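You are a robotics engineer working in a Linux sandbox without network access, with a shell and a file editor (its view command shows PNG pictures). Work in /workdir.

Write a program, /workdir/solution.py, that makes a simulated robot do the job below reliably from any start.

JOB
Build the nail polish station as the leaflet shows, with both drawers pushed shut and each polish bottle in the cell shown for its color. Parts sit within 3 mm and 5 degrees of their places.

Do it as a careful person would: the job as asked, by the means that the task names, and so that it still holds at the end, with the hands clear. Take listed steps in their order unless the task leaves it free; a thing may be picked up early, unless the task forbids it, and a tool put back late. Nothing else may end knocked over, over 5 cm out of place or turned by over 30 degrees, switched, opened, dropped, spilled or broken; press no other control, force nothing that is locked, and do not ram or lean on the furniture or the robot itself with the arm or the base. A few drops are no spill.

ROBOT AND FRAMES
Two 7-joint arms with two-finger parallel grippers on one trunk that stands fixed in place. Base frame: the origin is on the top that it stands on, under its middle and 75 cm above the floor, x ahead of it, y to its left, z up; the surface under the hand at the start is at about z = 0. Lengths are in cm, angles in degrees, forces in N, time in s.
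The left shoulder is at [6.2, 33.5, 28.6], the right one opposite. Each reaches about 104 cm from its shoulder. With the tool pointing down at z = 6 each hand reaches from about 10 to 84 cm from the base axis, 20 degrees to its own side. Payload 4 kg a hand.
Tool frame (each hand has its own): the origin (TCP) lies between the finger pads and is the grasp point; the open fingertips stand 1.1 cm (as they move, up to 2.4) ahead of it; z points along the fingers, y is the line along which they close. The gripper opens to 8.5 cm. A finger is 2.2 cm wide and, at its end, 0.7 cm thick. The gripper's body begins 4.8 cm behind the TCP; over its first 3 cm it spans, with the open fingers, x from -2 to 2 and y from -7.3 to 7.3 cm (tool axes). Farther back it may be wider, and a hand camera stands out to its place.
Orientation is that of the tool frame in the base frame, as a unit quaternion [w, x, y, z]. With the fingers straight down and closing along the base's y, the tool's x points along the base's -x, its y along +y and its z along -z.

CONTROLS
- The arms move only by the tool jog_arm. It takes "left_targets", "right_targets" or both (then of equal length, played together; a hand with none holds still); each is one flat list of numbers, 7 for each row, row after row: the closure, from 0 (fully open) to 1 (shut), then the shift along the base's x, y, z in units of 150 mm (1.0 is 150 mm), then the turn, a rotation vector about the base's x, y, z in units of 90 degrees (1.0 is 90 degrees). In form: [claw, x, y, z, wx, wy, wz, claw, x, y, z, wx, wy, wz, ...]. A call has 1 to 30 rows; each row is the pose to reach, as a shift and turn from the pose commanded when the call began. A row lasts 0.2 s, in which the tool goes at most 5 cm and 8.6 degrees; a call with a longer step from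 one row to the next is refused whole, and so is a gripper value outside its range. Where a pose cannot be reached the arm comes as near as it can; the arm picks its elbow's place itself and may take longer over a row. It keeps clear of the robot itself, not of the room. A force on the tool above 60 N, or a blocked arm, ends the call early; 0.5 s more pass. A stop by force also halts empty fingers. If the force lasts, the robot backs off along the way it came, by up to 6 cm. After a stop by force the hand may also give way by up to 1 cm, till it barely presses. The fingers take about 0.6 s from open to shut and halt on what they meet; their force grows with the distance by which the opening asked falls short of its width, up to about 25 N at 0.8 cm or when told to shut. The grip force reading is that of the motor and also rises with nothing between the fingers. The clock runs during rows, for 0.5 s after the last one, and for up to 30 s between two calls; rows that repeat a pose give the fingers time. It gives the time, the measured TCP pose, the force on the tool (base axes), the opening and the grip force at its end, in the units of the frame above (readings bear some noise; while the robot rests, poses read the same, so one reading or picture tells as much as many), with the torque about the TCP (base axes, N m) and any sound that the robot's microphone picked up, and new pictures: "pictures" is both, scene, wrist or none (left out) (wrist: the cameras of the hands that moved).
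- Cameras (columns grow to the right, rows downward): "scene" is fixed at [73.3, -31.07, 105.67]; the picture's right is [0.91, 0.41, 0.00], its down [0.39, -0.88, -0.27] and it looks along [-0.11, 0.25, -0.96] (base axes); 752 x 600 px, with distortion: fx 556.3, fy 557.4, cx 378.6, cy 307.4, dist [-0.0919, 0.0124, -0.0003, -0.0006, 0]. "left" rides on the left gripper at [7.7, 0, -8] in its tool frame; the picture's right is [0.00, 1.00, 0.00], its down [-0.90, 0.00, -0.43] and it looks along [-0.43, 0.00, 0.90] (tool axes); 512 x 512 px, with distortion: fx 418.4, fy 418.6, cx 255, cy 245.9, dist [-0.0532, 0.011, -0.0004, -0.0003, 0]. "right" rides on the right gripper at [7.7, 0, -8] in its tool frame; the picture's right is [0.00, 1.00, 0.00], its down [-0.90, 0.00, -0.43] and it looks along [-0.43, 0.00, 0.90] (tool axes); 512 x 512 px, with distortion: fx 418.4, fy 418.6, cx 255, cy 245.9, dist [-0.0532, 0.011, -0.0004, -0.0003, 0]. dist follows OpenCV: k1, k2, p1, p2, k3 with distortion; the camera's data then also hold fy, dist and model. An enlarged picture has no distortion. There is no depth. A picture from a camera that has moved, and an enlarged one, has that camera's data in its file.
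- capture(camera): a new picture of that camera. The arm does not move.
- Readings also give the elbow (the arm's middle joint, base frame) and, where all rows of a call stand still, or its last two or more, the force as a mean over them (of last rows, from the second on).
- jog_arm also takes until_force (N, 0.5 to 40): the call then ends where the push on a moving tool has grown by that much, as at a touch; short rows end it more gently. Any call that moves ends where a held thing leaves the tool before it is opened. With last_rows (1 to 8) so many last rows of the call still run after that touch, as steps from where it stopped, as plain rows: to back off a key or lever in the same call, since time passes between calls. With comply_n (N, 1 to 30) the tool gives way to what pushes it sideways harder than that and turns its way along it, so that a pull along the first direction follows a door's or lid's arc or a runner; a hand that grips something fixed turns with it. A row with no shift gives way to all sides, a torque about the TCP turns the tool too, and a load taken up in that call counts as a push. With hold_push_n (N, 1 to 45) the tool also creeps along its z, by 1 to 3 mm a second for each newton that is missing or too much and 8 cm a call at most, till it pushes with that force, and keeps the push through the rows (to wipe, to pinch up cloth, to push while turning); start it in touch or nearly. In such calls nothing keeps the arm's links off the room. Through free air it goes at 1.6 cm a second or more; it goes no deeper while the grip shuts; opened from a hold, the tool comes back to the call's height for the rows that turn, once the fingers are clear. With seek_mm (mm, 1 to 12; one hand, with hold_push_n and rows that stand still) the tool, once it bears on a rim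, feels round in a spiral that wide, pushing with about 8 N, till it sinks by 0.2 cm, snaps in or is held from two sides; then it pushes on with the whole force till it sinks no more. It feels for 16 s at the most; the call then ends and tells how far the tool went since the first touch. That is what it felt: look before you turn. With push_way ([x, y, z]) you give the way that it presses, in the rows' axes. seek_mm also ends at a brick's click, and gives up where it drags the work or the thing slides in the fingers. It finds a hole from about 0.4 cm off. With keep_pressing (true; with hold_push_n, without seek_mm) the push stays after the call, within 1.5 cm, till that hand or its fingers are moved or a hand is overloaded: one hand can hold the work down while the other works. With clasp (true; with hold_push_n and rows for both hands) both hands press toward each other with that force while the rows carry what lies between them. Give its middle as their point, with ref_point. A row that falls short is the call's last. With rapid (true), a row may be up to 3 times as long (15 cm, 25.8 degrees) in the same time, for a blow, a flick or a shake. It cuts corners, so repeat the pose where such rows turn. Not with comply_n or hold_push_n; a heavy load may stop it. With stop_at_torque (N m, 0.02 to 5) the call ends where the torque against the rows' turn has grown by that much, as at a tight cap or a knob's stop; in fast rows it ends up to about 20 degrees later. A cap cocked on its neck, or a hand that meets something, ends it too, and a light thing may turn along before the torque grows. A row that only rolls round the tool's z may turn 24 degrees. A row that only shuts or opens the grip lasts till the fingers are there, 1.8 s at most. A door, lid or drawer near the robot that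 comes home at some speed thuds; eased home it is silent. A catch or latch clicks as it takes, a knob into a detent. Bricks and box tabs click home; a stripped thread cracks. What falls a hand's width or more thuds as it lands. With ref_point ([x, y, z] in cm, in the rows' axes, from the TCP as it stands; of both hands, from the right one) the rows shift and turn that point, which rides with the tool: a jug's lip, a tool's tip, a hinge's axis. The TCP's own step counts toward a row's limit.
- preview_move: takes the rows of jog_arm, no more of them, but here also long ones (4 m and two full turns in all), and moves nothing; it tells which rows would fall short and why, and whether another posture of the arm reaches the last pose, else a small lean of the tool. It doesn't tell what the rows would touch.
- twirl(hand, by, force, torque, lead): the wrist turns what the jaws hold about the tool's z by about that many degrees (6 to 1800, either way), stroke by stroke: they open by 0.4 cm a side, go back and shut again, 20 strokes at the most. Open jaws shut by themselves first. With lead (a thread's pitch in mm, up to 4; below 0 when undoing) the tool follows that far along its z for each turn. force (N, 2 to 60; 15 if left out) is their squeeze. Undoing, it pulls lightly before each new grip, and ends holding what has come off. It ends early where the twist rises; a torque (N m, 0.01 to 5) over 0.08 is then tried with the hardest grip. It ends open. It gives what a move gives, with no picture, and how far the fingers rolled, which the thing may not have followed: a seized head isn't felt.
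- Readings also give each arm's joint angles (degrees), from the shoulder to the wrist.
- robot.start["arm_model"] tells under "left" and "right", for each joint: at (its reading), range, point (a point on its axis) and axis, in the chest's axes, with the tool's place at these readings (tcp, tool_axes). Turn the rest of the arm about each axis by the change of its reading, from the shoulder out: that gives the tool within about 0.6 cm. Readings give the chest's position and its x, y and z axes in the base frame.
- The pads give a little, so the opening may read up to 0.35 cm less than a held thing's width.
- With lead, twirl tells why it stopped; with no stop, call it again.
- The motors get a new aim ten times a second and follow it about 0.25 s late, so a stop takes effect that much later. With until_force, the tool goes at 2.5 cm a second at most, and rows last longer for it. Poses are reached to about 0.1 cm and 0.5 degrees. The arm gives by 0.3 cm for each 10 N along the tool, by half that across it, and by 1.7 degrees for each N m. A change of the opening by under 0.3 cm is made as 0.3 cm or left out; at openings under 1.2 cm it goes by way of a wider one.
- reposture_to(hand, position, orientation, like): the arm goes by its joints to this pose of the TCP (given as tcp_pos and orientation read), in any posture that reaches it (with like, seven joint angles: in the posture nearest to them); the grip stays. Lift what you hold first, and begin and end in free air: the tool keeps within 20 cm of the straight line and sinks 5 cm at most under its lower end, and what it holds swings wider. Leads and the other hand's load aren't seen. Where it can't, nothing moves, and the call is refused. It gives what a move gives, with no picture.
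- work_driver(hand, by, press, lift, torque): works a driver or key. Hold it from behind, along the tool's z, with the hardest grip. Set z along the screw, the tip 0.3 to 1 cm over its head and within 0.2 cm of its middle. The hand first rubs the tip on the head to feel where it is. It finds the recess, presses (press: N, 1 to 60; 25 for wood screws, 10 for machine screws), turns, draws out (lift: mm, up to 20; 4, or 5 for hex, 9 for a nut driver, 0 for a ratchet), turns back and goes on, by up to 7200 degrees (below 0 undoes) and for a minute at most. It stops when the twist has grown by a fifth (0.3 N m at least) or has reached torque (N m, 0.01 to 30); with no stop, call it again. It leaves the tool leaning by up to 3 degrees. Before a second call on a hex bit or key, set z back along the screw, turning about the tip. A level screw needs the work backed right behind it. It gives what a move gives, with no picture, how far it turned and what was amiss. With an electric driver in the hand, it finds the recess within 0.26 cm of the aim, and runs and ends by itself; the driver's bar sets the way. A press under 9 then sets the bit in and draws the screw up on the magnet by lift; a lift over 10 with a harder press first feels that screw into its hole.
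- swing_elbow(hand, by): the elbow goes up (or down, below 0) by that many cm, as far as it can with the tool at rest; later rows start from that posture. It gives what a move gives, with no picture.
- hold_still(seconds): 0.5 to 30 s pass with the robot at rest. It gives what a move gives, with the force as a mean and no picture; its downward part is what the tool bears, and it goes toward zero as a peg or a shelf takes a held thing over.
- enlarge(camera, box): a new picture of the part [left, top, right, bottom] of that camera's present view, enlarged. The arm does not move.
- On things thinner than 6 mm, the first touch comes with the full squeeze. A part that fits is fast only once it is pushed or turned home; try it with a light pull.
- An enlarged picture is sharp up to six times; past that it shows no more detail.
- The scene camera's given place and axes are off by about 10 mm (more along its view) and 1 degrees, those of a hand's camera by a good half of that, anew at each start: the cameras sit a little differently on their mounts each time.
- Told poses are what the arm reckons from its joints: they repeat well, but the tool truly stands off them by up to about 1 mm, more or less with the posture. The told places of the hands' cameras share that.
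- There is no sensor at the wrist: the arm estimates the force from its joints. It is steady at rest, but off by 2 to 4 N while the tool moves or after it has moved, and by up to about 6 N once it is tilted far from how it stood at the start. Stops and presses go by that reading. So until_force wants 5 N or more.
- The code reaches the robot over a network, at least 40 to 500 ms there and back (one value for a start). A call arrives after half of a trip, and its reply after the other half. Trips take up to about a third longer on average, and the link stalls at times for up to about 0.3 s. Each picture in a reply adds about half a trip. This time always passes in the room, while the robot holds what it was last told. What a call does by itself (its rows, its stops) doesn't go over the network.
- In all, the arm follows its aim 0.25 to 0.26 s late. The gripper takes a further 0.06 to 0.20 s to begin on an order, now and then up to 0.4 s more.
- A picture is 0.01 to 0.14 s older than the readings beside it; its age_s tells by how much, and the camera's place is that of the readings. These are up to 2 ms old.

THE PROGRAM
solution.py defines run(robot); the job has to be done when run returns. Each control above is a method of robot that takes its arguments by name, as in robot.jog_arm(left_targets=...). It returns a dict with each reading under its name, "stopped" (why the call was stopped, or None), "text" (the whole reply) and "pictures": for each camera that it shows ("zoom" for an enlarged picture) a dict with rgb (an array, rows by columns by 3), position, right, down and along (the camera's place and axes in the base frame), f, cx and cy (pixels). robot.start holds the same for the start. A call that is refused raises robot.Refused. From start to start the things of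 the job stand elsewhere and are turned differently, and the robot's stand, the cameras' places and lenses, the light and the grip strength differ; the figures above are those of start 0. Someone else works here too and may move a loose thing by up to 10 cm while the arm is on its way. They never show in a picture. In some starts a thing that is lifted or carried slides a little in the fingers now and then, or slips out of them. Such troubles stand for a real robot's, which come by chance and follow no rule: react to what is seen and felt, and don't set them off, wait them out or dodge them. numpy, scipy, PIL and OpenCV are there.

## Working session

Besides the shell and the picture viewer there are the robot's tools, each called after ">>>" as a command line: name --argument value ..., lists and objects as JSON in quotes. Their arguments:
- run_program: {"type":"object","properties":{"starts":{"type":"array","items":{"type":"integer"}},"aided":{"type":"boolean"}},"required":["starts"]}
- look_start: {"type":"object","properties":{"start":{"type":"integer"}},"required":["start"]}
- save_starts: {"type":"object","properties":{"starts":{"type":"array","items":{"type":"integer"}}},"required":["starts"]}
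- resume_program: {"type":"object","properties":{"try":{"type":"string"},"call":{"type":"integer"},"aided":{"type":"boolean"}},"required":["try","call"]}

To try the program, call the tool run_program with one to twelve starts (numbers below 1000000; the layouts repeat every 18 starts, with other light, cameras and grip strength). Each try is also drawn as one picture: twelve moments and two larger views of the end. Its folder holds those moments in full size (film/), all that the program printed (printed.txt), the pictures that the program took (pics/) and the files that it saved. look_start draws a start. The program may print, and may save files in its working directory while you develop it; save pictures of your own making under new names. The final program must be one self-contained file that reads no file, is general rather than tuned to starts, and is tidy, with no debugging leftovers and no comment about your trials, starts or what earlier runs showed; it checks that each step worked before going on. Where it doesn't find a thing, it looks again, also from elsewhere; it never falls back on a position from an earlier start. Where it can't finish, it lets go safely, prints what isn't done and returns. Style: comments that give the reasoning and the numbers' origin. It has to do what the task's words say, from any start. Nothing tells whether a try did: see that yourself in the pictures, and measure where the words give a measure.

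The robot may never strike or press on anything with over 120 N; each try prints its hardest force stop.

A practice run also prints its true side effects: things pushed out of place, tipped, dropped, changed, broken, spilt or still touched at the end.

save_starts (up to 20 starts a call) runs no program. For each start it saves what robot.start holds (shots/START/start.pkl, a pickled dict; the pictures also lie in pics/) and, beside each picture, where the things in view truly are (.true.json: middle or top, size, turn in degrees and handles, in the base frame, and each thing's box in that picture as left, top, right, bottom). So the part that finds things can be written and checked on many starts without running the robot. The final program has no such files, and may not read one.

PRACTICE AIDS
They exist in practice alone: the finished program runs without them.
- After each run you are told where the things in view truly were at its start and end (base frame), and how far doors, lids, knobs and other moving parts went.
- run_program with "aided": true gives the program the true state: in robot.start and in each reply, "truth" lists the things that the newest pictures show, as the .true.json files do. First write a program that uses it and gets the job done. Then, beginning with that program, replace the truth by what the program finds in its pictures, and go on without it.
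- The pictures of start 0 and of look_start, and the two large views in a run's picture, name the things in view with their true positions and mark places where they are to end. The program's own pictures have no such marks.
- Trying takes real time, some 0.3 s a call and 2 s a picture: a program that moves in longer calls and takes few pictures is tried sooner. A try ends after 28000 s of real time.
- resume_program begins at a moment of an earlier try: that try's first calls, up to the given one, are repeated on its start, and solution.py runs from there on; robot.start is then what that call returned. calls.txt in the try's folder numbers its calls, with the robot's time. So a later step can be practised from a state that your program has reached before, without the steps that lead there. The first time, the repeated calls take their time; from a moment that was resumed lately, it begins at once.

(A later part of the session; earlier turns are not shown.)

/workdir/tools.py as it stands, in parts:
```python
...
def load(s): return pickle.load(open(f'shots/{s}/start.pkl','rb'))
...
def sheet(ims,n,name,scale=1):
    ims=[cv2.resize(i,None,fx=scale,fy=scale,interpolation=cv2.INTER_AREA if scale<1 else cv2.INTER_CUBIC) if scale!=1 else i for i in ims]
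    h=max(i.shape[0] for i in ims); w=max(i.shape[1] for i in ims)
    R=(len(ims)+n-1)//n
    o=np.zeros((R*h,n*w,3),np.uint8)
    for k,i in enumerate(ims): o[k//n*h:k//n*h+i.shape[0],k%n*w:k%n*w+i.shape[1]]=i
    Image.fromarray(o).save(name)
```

```bash
cd /workdir; cat src/c_vision.py src/d_arm.py; cat dev.py tools.py
```

```text
# --------------------------------------------------------------------------
# Pictures, and fitting the shapes' edges to them.
# --------------------------------------------------------------------------

class Estimate:
    """A pose that a fit may change: its value, and the belief (mean, spread) it starts from."""

    def __init__(self, pose, spread):
        self.believe(pose, spread)

    def believe(self, pose, spread):
        """spread: standard deviations along and about the pose's own axes."""
        self.pose = pose.copy()
        self.prior = pose.copy()
        self.spread = np.array(spread, float)


class View:
    """One picture with its camera. The true camera is the told one times its mount error."""

    def __init__(self, picture, mount):
        self.rgb = picture['rgb']
        self.smooth = cv2.GaussianBlur(self.rgb.astype(np.float32), (0, 0), 0.7)
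        axes = np.stack([picture['right'], picture['down'], picture['along']], axis=1)
        self.told = make_pose(picture['position'], axes)
        self.mount = mount
        self.focal = np.array([picture['f'], picture.get('fy', picture['f'])])
        self.centre = np.array([picture['cx'], picture['cy']])
        self.dist = picture.get('dist', np.zeros(5))
        self.size = np.array(self.rgb.shape[1::-1])
        self.blockers = []      # (pose, boxes) of what may stand in the way, such as fingers

    @property
    def pose(self):
        return self.told @ self.mount.pose

    def pixels(self, local):
        """Pixels of points given in the camera's frame (OpenCV's lens model)."""
        flat = local[..., :2] / np.maximum(local[..., 2:], 1e-3)
        flat = np.clip(flat, -1.5, 1.5)     # far outside the picture the model folds back
        x, y = flat[..., 0], flat[..., 1]
        k1, k2, p1, p2, _ = self.dist
        r2 = x * x + y * y
        radial = 1 + k1 * r2 + k2 * r2 * r2
        bent = np.stack([x * radial + 2 * p1 * x * y + p2 * (r2 + 2 * x * x),
                         y * radial + p1 * (r2 + 2 * y * y) + 2 * p2 * x * y], axis=-1)
        return bent * self.focal + self.centre

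    def project(self, points):
        return self.pixels(apply(inverse(self.pose), points))

    def inside(self, pixels, margin=0.0):
        return np.all((pixels >= margin) & (pixels <= self.size - 1 - margin), axis=-1)

    def colours(self, pixels):
        """The picture's colours at an array of pixels, interpolated."""
        flat = pixels.reshape(-1, 2).astype(np.float32)
        if not len(flat):
            return np.zeros(pixels.shape[:-1] + (3,), np.float32)
        rows = np.resize(flat, (len(flat) // 1024 + 1, 1024, 2))    # remap limits a map's sides
        found = cv2.remap(self.smooth, rows, None, cv2.INTER_LINEAR, borderMode=cv2.BORDER_REPLICATE)
        return found.reshape(-1, 3)[:len(flat)].reshape(pixels.shape[:-1] + (3,))


def hidden(points, eye, pose, boxes, grow=0.0):
    """Which points have one of the boxes, placed by pose, between them and the eye."""
    if not len(boxes) or not len(points):
        return np.zeros(len(points), bool)
    back = inverse(pose)
    start = apply(back, points)[:, None]
    way = apply(back, eye) - start
    way[np.abs(way) < 1e-9] = 1e-9
    a, b = (boxes[:, 0] - grow - start) / way, (boxes[:, 1] + grow - start) / way
    enter, leave = np.minimum(a, b).max(axis=2), np.maximum(a, b).min(axis=2)
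    return np.any((leave > np.maximum(enter, 0)) & (enter < 1), axis=1)


def seen_edges(view, thing, others):
    """The thing's edge points in view: own frame, pixels, normals in the picture, polarity."""
    to_camera = inverse(view.pose) @ thing.pose
    own, normals, polarity = thing.shape.outline(view, to_camera)
    pixels = view.pixels(apply(to_camera, own))
    keep = view.inside(pixels, 4)
    points, eye = apply(thing.pose, own), view.pose[:3, 3]
    around = [(t.pose, t.shape.boxes) for t in others if t is not thing] + view.blockers
    for pose, boxes in around:
        # Grown by 1 mm: an edge right beside something else's is easily confused with it.
        keep[keep] = ~hidden(points[keep], eye, pose, boxes, 0.1)
    return own[keep], pixels[keep], normals[keep], polarity[keep]


def find_edges(view, pixels, normals, polarity, reach):
    """Offset along each normal to the best edge within reach pixels, and that edge's contrast."""
    steps = np.arange(-np.ceil(reach) - 2, np.ceil(reach) + 2.1, 0.5)
    across = np.stack([-normals[:, 1], normals[:, 0]], axis=1)
    line = pixels[:, None] + normals[:, None] * steps[:, None]
    profile = sum(view.colours(line + k * across[:, None]) for k in (-1.5, 0, 1.5)) / 3
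    slope = profile[:, 2:] - profile[:, :-2]
    contrast = np.linalg.norm(slope, axis=2) / np.sqrt(3)
    # Where the model knows which side is darker, edges of the other sense are all but ruled out.
    contrast *= np.where(slope.mean(axis=2) * polarity[:, None] > 0, 0.15, 1.0)
    left, mid, right = contrast[:, :-2], contrast[:, 1:-1], contrast[:, 2:]
    steps = steps[2:-2]
    # The root keeps a strong edge farther off from outbidding a clear one nearby.
    merit = np.sqrt(mid) * np.exp(-0.5 * (steps / (0.6 * reach)) ** 2) * ((mid >= left) & (mid > right))
    best = merit.argmax(axis=1)
    rows = np.arange(len(best))
    a, b, c = left[rows, best], mid[rows, best], right[rows, best]
    fine = np.clip(0.5 * (a - c) / np.minimum(a - 2 * b + c, -1e-6), -1, 1)
    return steps[best] + 0.5 * fine, np.where(merit[rows, best] > 0, b, 0.0)


MIN_CONTRAST = 2.5      # grey levels per pixel; the cameras' grain stays under it once smoothed


def fit(pairs, free, others=(), reaches=(0.4, 0.25, 0.15, 0.08, 0.06)):
    """Move the free estimates (things, mounts) till the edges of the (view, thing) pairs match.

    Each round looks for edges within the next of the reaches (cm at the thing), then solves a
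    robust least-squares problem that includes the estimates' priors.
    """
    column = {id(item): 6 * i for i, item in enumerate(free)}
    per_degree = np.r_[np.ones(3), np.full(3, np.pi / 180)]
    for reach in reaches:
        matches = []
        for view, thing in pairs:
            own, pixels, normals, polarity = seen_edges(view, thing, others)
            if len(own) < 3:
                continue
            depth = np.median(apply(inverse(view.pose) @ thing.pose, own)[:, 2])
            span = np.clip(reach * view.focal[0] / depth, 2.0, 40.0)
            offsets, contrast = find_edges(view, pixels, normals, polarity, span)
            trust = np.clip((contrast - MIN_CONTRAST) / (2 * MIN_CONTRAST), 0, 1)
            # Errors along one edge are alike, so points count for less than their number.
            noise = np.hypot(1.0, 0.04 * view.focal[0] / depth)
            matches.append((view, thing, own, normals, pixels + normals * offsets[:, None],
                            trust / noise ** 2, max(0.3 * span, 0.6)))
        for _ in range(4):
            hessian, gradient = np.zeros((6 * len(free),) * 2), np.zeros(6 * len(free))
            for item in free:
                i = column[id(item)]
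                hessian[i:i + 6, i:i + 6] = np.diag(item.spread ** -2)
                gradient[i:i + 6] = to_vector(inverse(item.pose) @ item.prior) / item.spread ** 2
            for view, thing, own, normals, targets, weight, scale in matches:
                to_camera = inverse(view.pose) @ thing.pose
                local = apply(to_camera, own)
                miss = np.sum((targets - view.pixels(local)) * normals, axis=1)
                # How the miss changes as a point moves in the camera's frame.
                pull = normals * view.focal / local[:, 2:]
                pull = np.c_[pull, -np.sum(pull * local[:, :2], axis=1) / local[:, 2]]
                jacobian = np.zeros((len(own), 6 * len(free)))
                if id(thing) in column:
                    turned = pull @ to_camera[:3, :3]
                    i = column[id(thing)]
                    jacobian[:, i:i + 6] = np.c_[turned, np.cross(own, turned)] * per_degree
                if id(view.mount) in column:
                    i = column[id(view.mount)]
                    jacobian[:, i:i + 6] = -np.c_[pull, np.cross(local, pull)] * per_degree
                weighted = jacobian.T * (weight / (1 + (miss / scale) ** 2) ** 2)
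                hessian += weighted @ jacobian
                gradient += weighted @ miss
            change = np.linalg.solve(hessian, gradient)
            for item in free:
                i = column[id(item)]
                item.pose = item.pose @ from_vector(change[i:i + 6])
    covariance = np.linalg.inv(hessian)
    for item in free:
        i = column[id(item)]
        item.doubt = np.sqrt(np.diag(covariance)[i:i + 6])


def support(view, thing, others=(), within=0.06):
    """The share of the thing's visible edge points that lie on an edge, and their number."""
    own, pixels, normals, polarity = seen_edges(view, thing, others)
    if len(own) < 3:
        return 0.0, 0
    depth = np.median(apply(inverse(view.pose) @ thing.pose, own)[:, 2])
    span = max(within * view.focal[0] / depth, 1.0)
    offsets, contrast = find_edges(view, pixels, normals, polarity, 2 * span)
    return float(np.mean((np.abs(offsets) < span) & (contrast > MIN_CONTRAST))), len(own)


# --------------------------------------------------------------------------
# The arms: reach, outline and motion.
# --------------------------------------------------------------------------

FULL_GAP = 8.52
DOWN = turn('y', 180)       # fingers straight down, closing along y
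CAMERA = shift(7.68, 0, -8.02) @ turn('z', 90) @ turn('x', -25.46)     # in the tool frame


def fingertip(gap):
    """How far the fingertips stand ahead of the TCP: the fingers swing on an arc."""
    return float(np.interp(gap, (0, 1.7, 4.3, 6.5, FULL_GAP), (2.42, 2.4, 2.2, 1.8, 1.1)))


def finger_boxes(gap):
    """Pads, fingers and their links as a staircase of boxes, measured in side views."""
    half, tip = gap / 2, fingertip(gap)
    knee, top = half + 3.5, 6.5 + 0.11 * gap
    steps = [(1.1, half, half + 0.65, tip - 3.75, tip), (1.1, half, half + 1.35, tip - 3.9, tip - 0.7),
             (1.5, half, half + 2.4, tip - 4.4, tip - 3.75), (1.6, half, knee, tip - 5.5, tip - 4.3),
             (2.0, half / 2, (2 * knee + top) / 3, tip - 7, tip - 5.5),
             (2.0, 0, (knee + 2 * top) / 3, tip - 8.5, min(tip - 7, -4.8)), (2.0, 0, top, -10, tip - 8.5)]
    return Shape([[(-x, x), sorted((side * y0, side * y1)), (z0, z1)]
                  for x, y0, y1, z0, z1 in steps for side in (-1, 1)]).boxes


# The gripper's body, the box opposite the camera, the camera, and the arm's own camera housing.
HAND_BOXES = Shape([[(-3.8, 3.8), (-4, 4), (-22, -10)], [(-5.8, -3), (-1.8, 1.8), (-12.3, -8.1)],
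                    [(3.5, 9.9), (-1.8, 1.8), (-12.5, -8.3)], [(3, 8.2), (-5.2, 5.2), (-18, -13.5)]]).boxes
LINK_RADIUS = 5.0       # the arm's links are 9.2 cm thick


def box_points(boxes, spacing):
    """Points on the boxes' faces."""
    clouds = []
    for low, high in boxes:
        lines = [np.linspace(a, b, int(np.ceil((b - a) / spacing)) + 1) for a, b in zip(low, high)]
        grid = np.stack(np.meshgrid(*lines), axis=-1).reshape(-1, 3)
        clouds.append(grid[np.any((grid == low) | (grid == high), axis=1)])
    return np.concatenate(clouds)


def box_distance(points, pose, boxes):
    """Distance of each point from the nearest of the boxes; below 0 inside one."""
    local = apply(inverse(pose), points)[..., None, :]
    out = np.maximum(boxes[:, 0] - local, local - boxes[:, 1])
    return (np.linalg.norm(np.maximum(out, 0), axis=-1) + np.minimum(out.max(axis=-1), 0)).min(axis=-1)


class Chain:
    """Forward and inverse kinematics of one arm, for many poses at once."""

    def __init__(self, model, chest):
        self.rest = np.array(model['at'])
        self.limits = np.array(model['range'])
        self.points = apply(chest, model['point'])
        self.axes = np.array(model['axis']) @ chest[:3, :3].T
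        self.tool = chest @ make_pose(model['tcp'], np.array(model['tool_axes']).T)
        self.shoulder = self.points[1]
        self.wrist_back = np.linalg.norm(self.points[5] - self.tool[:3, 3])

    def forward(self, joints):
        """Tool poses, and the joints' places and axes, for rows of joint angles."""
        joints = np.atleast_2d(joints)
        frame = np.tile(np.eye(4), (len(joints), 1, 1))
        points, axes = np.zeros((2, len(joints), 7, 3))
        for i, (point, axis) in enumerate(zip(self.points, self.axes)):
            points[:, i] = frame[:, :3, :3] @ point + frame[:, :3, 3]
            axes[:, i] = frame[:, :3, :3] @ axis
            link = np.tile(np.eye(4), (len(joints), 1, 1))
            link[:, :3, :3] = Rotation.from_rotvec(np.outer(joints[:, i] - self.rest[i], axis),
                                                   degrees=True).as_matrix()
            link[:, :3, 3] = point - link[:, :3, :3] @ point
            frame = frame @ link
        return frame @ self.tool, points, axes

    def solve(self, targets, near=None):
        """Elbow-up joint angles for the tool poses, and the degrees each has to spare (< 0: none)."""
        targets = np.array(targets).reshape(-1, 4, 4)
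        if near is None:
            reach = targets[:, :3, 3] - self.wrist_back * targets[:, :3, 2] - self.shoulder
            joints = np.tile([0.0, 35, 0, 85, 0, 60, 0], (len(targets), 1))
            joints[:, 0] = np.degrees(np.arctan2(reach[:, 1], reach[:, 0])) * self.axes[0, 2]
            tool, _, axes = self.forward(joints)    # roll the last joint as near as it gets
            joints[:, 6] = np.degrees(np.arctan2(
                np.sum(np.cross(tool[:, :3, 1], targets[:, :3, 1]) * axes[:, 6], axis=1),
                np.sum(tool[:, :3, 1] * targets[:, :3, 1], axis=1)))
        else:
            joints = np.array(np.broadcast_to(near, (len(targets), 7)), float)
        lever = 30.0    # cm of shift that count as much as a radian of turn
        for _ in range(24):
            tool, points, axes = self.forward(joints)
            spin = Rotation.from_matrix(targets[:, :3, :3] @ tool[:, :3, :3].transpose(0, 2, 1))
            miss = np.c_[(targets[:, :3, 3] - tool[:, :3, 3]) / lever, spin.as_rotvec()]
            jacobian = np.concatenate([np.cross(axes, tool[:, None, :3, 3] - points) / lever, axes], axis=2)
            solver = jacobian @ np.linalg.inv(jacobian.transpose(0, 2, 1) @ jacobian + 1e-3 * np.eye(6))
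            # The spare freedom untwists the upper arm and the forearm, which keeps the elbow up.
            wish = -np.radians(joints) * [0, 0, 0.3, 0, 0.1, 0, 0]
            left = miss - np.einsum('nji,nj->ni', jacobian, wish)
            change = np.degrees(wish + np.einsum('nji,ni->nj', solver, left))
            joints += change / np.maximum(1, np.abs(change).max(axis=1, keepdims=True) / 25)
        if near is None:
            joints = (joints + 180) % 360 - 180
        spare = np.minimum(joints - self.limits[:, 0], self.limits[:, 1] - joints)
        spare[:, 3] = np.minimum(spare[:, 3], joints[:, 3] - 12)    # a stretched elbow follows badly
        return joints, np.where(np.linalg.norm(miss, axis=1) < 0.01, spare.min(axis=1), -1.0)

    def spheres(self, joints):
        """Centres of spheres along the links, from the foot to the wrist, for rows of joint angles."""
        _, points, _ = self.forward(joints)
        corners = points[:, [0, 1, 3, 5, 6]]
        corners[:, 0, 2] = LINK_RADIUS
        corners[:, 4] = (2 * corners[:, 4] + corners[:, 3]) / 3
        share = np.linspace(0, 1, 7)[1:, None]
        return np.concatenate([corners[:, :1]] + [a[:, None] + share * (b - a)[:, None] for a, b in
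                              zip(corners.transpose(1, 0, 2), corners.transpose(1, 0, 2)[1:])], axis=1)


class Hand:
    """One arm with its gripper and camera."""

    def __init__(self, link, name):
        self.link, self.name = link, name
        start = link.readings
        chest = make_pose(start['chest position'], np.array(start['chest axes']).T)
        self.chain = Chain(start['arm_model'][name], chest)
        self.side = 1 if name == 'left' else -1
        self.mount = Estimate(np.eye(4), (0.6, 0.6, 0.6, 0.6, 0.6, 0.6))
        self.closure = 0.0
        self.offset = np.zeros(6)
        self.held = None        # the thing in the fingers
        self.in_hand = None     # its pose in the tool frame

    def reading(self, name):
        return np.array(self.link.readings[f'{self.name}_{name}'])

    @property
    def joints(self):
        return self.reading('joint angles')

    @property
    def gap(self):
        return float(self.reading('finger_gap'))

    @property
    def told(self):
        w, x, y, z = self.reading('orientation')
        return make_pose(self.reading('tcp_pos'), Rotation.from_quat([x, y, z, w]).as_matrix())

    @property
    def tool(self):
        """The tool's pose in the frame that the camera measures things in."""
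        return stepped(self.told, self.offset)

    def picture(self, box=None):
        view = self.link.picture(self.name, self.mount, box)
        # The told camera and the told tool disagree by a millimetre or two, slowly varying with
        # the posture. Steering by the camera's account cancels that against what it sees.
        self.offset = step_between(self.told, view.told @ inverse(CAMERA))
        view.blockers = [(self.tool, finger_boxes(self.gap))]
        return view

    def rows(self, steps, **options):
        """Play rows of (shift, turn) from the present aim. Returns why it stopped, or None."""
        flat = [float(value) for six in steps for value in (self.closure, *six[:3] / 15, *six[3:] / 90)]
        return self.link.call('jog_arm', **{f'{self.name}_targets': flat}, **options)['stopped']

    def nudge(self, six, pace=3.0, **options):
        """Go straight by a shift and a turn, pace cm (or 2.5 times as many degrees) a row."""
        six = np.r_[six, np.zeros(6 - len(six))]
        count = int(max(1, np.ceil(np.linalg.norm(six[:3]) / pace),
                        np.ceil(np.linalg.norm(six[3:]) / min(2.5 * pace, 8))))
        for first in range(0, count, 30):
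            stopped = self.rows([six * (k + 1) / count for k in range(min(30, count - first))], **options)
            if stopped:
                return stopped
        return None

    def line(self, target, pace=3.0, **options):
        return self.nudge(step_between(self.tool, target), pace, **options)

    def swing(self, target, joints):
        """Go by the joints to a pose, in the posture given."""
        aim = stepped(target, -self.offset)
        x, y, z, w = Rotation.from_matrix(aim[:3, :3]).as_quat()
        return self.link.call('reposture_to', hand=self.name, position=aim[:3, 3].tolist(),
                              orientation=[float(w), float(x), float(y), float(z)],
                              like=[float(angle) for angle in joints])['stopped']

    def set_gap(self, gap):
        self.closure = float(np.clip(1 - gap / FULL_GAP, 0, 1))
        self.rows([np.zeros(6)] * 2)


class Link:
    """The robot's calls, with the newest of all readings."""

    def __init__(self, robot):
        self.robot = robot
        self.readings = dict(robot.start)

    def call(self, name, **arguments):
        reply = getattr(self.robot, name)(**arguments)
        self.readings.update(reply)
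        return reply

    def picture(self, camera, mount, box=None):
        if box is None:
            return View(self.call('capture', camera=camera)['pictures'][camera], mount)
        reply = self.call('enlarge', camera=camera, box=[int(round(value)) for value in box])
        return View(reply['pictures']['zoom'], mount)


# offline helpers: loads the sources as one namespace
import glob, sys
from tools import *
for _f in sorted(glob.glob('/workdir/src/[a-z]_*.py')): exec(compile(open(_f).read(),_f,'exec'))
np.set_printoptions(precision=3,suppress=True,linewidth=170)
class Th(Estimate):
    def __init__(s,shape,pose,spread): s.shape=shape; s.believe(pose,spread)
def draw(view,things,others=(),scale=1,found=True):
    im=cv2.resize(view.rgb,None,fx=scale,fy=scale,interpolation=cv2.INTER_CUBIC) if scale!=1 else view.rgb.copy()
    for t in things:
        own,px,n,pol=seen_edges(view,t,others)
        if len(own)<1: continue
        off,c=find_edges(view,px,n,pol,3)
        for p,o,cc in zip(px,off,c):
            col=(0,255,0) if abs(o)<1 and cc>MIN_CONTRAST else (255,0,0)
            cv2.circle(im,tuple(np.round(((p+.5)*scale-.5)*16).astype(int).tolist()),12,col,-1,cv2.LINE_AA,4)
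    return im
def edge_report(views,thing,others=(),reach=4):
    # offset of each model edge along its outward direction (cm), per view
    sh=thing.shape; idx={tuple(p):i for i,p in enumerate(sh.points)}; res={}
    for k,v in enumerate(views):
        own,px,n,pol=seen_edges(v,thing,others)
        if len(own)<3: continue
        off,c=find_edges(v,px,n,pol,reach); ii=np.array([idx[tuple(p)] for p in own])
        g=np.sum((v.project(apply(thing.pose,own+0.01*sh.outward[ii]))-px)*n,1)*100
        for i,o,cc,gg in zip(ii,off,c,g):
            if cc>4 and gg>3: res.setdefault((sh.names[i],tuple(sh.outward[i].tolist())),{}).setdefault(k,[]).append(o/gg)
    for key,r in res.items():
        m=np.array([np.median(x) for x in r.values()]); print(key,'%.3f'%np.median(m),m.round(2))
def ortho_dbg(v,pose,w,h,s=40,grid=True):
    gx,gy=np.meshgrid(np.arange(-w*s,w*s)/s,-np.arange(-h*s,h*s)/s)
    im=v.colours(v.project(apply(pose,np.stack([gx,gy,0*gx],-1)))).astype(np.uint8).copy()
    if grid:
        for i in range(-w,w): cv2.line(im,((i+w)*s,0),((i+w)*s,im.shape[0] if i%5==0 else 10),(255,0,0),1)
        for i in range(-h,h): cv2.line(im,(0,(i+h)*s),(im.shape[1] if i%5==0 else 10,(i+h)*s),(255,0,0),1)
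    return im
import pickle, json, numpy as np, cv2
from PIL import Image
def load(s): return pickle.load(open(f'shots/{s}/start.pkl','rb'))
def truth(s):
    T={}
    for c in ('scene','left','right'):
        for t in json.load(open(f'shots/{s}/pics/000_{c}.true.json'))['things']:
            T[(t['name'],tuple(t['centre']))]=t
    return list(T.values())
def sheet(ims,n,name,scale=1):
    ims=[cv2.resize(i,None,fx=scale,fy=scale,interpolation=cv2.INTER_AREA if scale<1 else cv2.INTER_CUBIC) if scale!=1 else i for i in ims]
    h=max(i.shape[0] for i in ims); w=max(i.shape[1] for i in ims)
    R=(len(ims)+n-1)//n
    o=np.zeros((R*h,n*w,3),np.uint8)
    for k,i in enumerate(ims): o[k//n*h:k//n*h+i.shape[0],k%n*w:k%n*w+i.shape[1]]=i
    Image.fromarray(o).save(name)
```

View /workdir/start0/pics/000_scene.png

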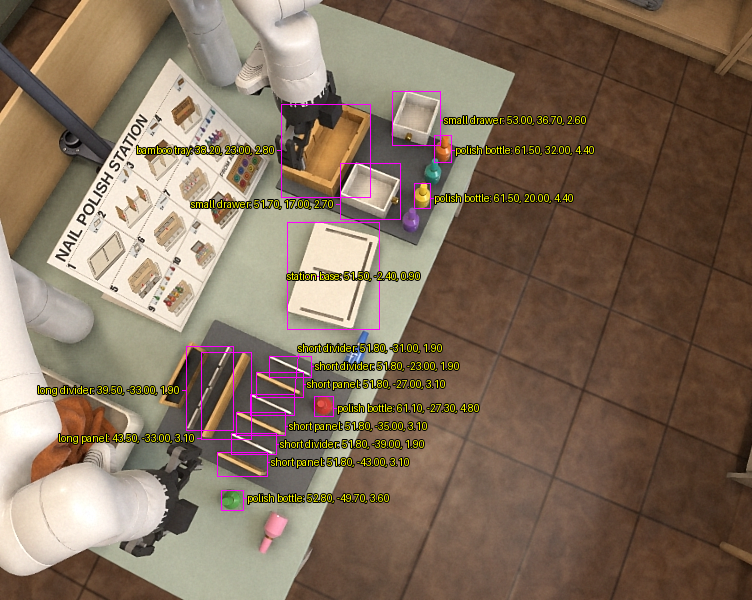

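```bash
cd /workdir; cat exp.py | head -60; python -c "
from tools import *
ims=[]
for s in (0,1,4,5,6,10,11,13,15,17):
    L=pickle.load(open(f'runs/006_start{s}/log.pkl','rb')); im=L[0]['pic']['rgb'].copy(); cv2.putText(im,str(s),(700,40),0,1,(255,255,0),2); ims.append(im)
sheet(ims[:6],3,'v/a.png',0.9); sheet(ims[6:],2,'v/b.png',1)
ims=[]
for s in (2,3,7,8,9,12,14,16):
    im=load(s)['pictures']['scene']['rgb'].copy(); cv2.putText(im,str(s),(700,40),0,1,(255,255,0),2); ims.append(im)
sheet(ims,3,'v/c.png',0.85)
"
```

```text
import pickle,time
def run(robot):
    t0=time.time(); lk=Link(robot); H={h:Hand(lk,h) for h in('left','right')}; log=[]
    def cap(cam,box=None):
        r=lk.call('capture',camera=cam) if box is None else lk.call('enlarge',camera=cam,box=box)
        log.append(dict(cam=cam,box=box,pic=r['pictures'][cam if box is None else 'zoom'],st={k:v for k,v in lk.readings.items() if k not in('pictures','text')}))
    def go(h,T):
        q,sp=h.chain.solve([T])
        try: s=h.swing(T,q[0])
        except robot.Refused as e: s=e
        if s: print(h.name,s)
    def park(h): go(h,shift(26,46*h.side,38)@turn('z',180)@DOWN)
    for h in H.values(): park(h)
    cap('scene')
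    for i in range(3):
        for j in range(2): cap('scene',[226*i,200*j,226*i+300,200*j+240])
    b=[t for t in robot.start['truth'] if t['name']=='station base'][0]['centre']
    for h in H.values():
        head=np.degrees(np.arctan2(b[1]-33.5*h.side,b[0]-6))
        for y in(60,140,220,300):
            T=shift(b[0],b[1],1.8)@turn('z',head+y)@DOWN@CAMERA@shift(0,2,-28); T[:3,3]=apply(shift(b[0],b[1],1.8),T[:3,:3]@[0,2,-28]); T=T@inverse(CAMERA)
            go(h,T); cap(h.name)
        park(h)
    pickle.dump(log,open('log.pkl','wb')); print(round(time.time()-t0))
```

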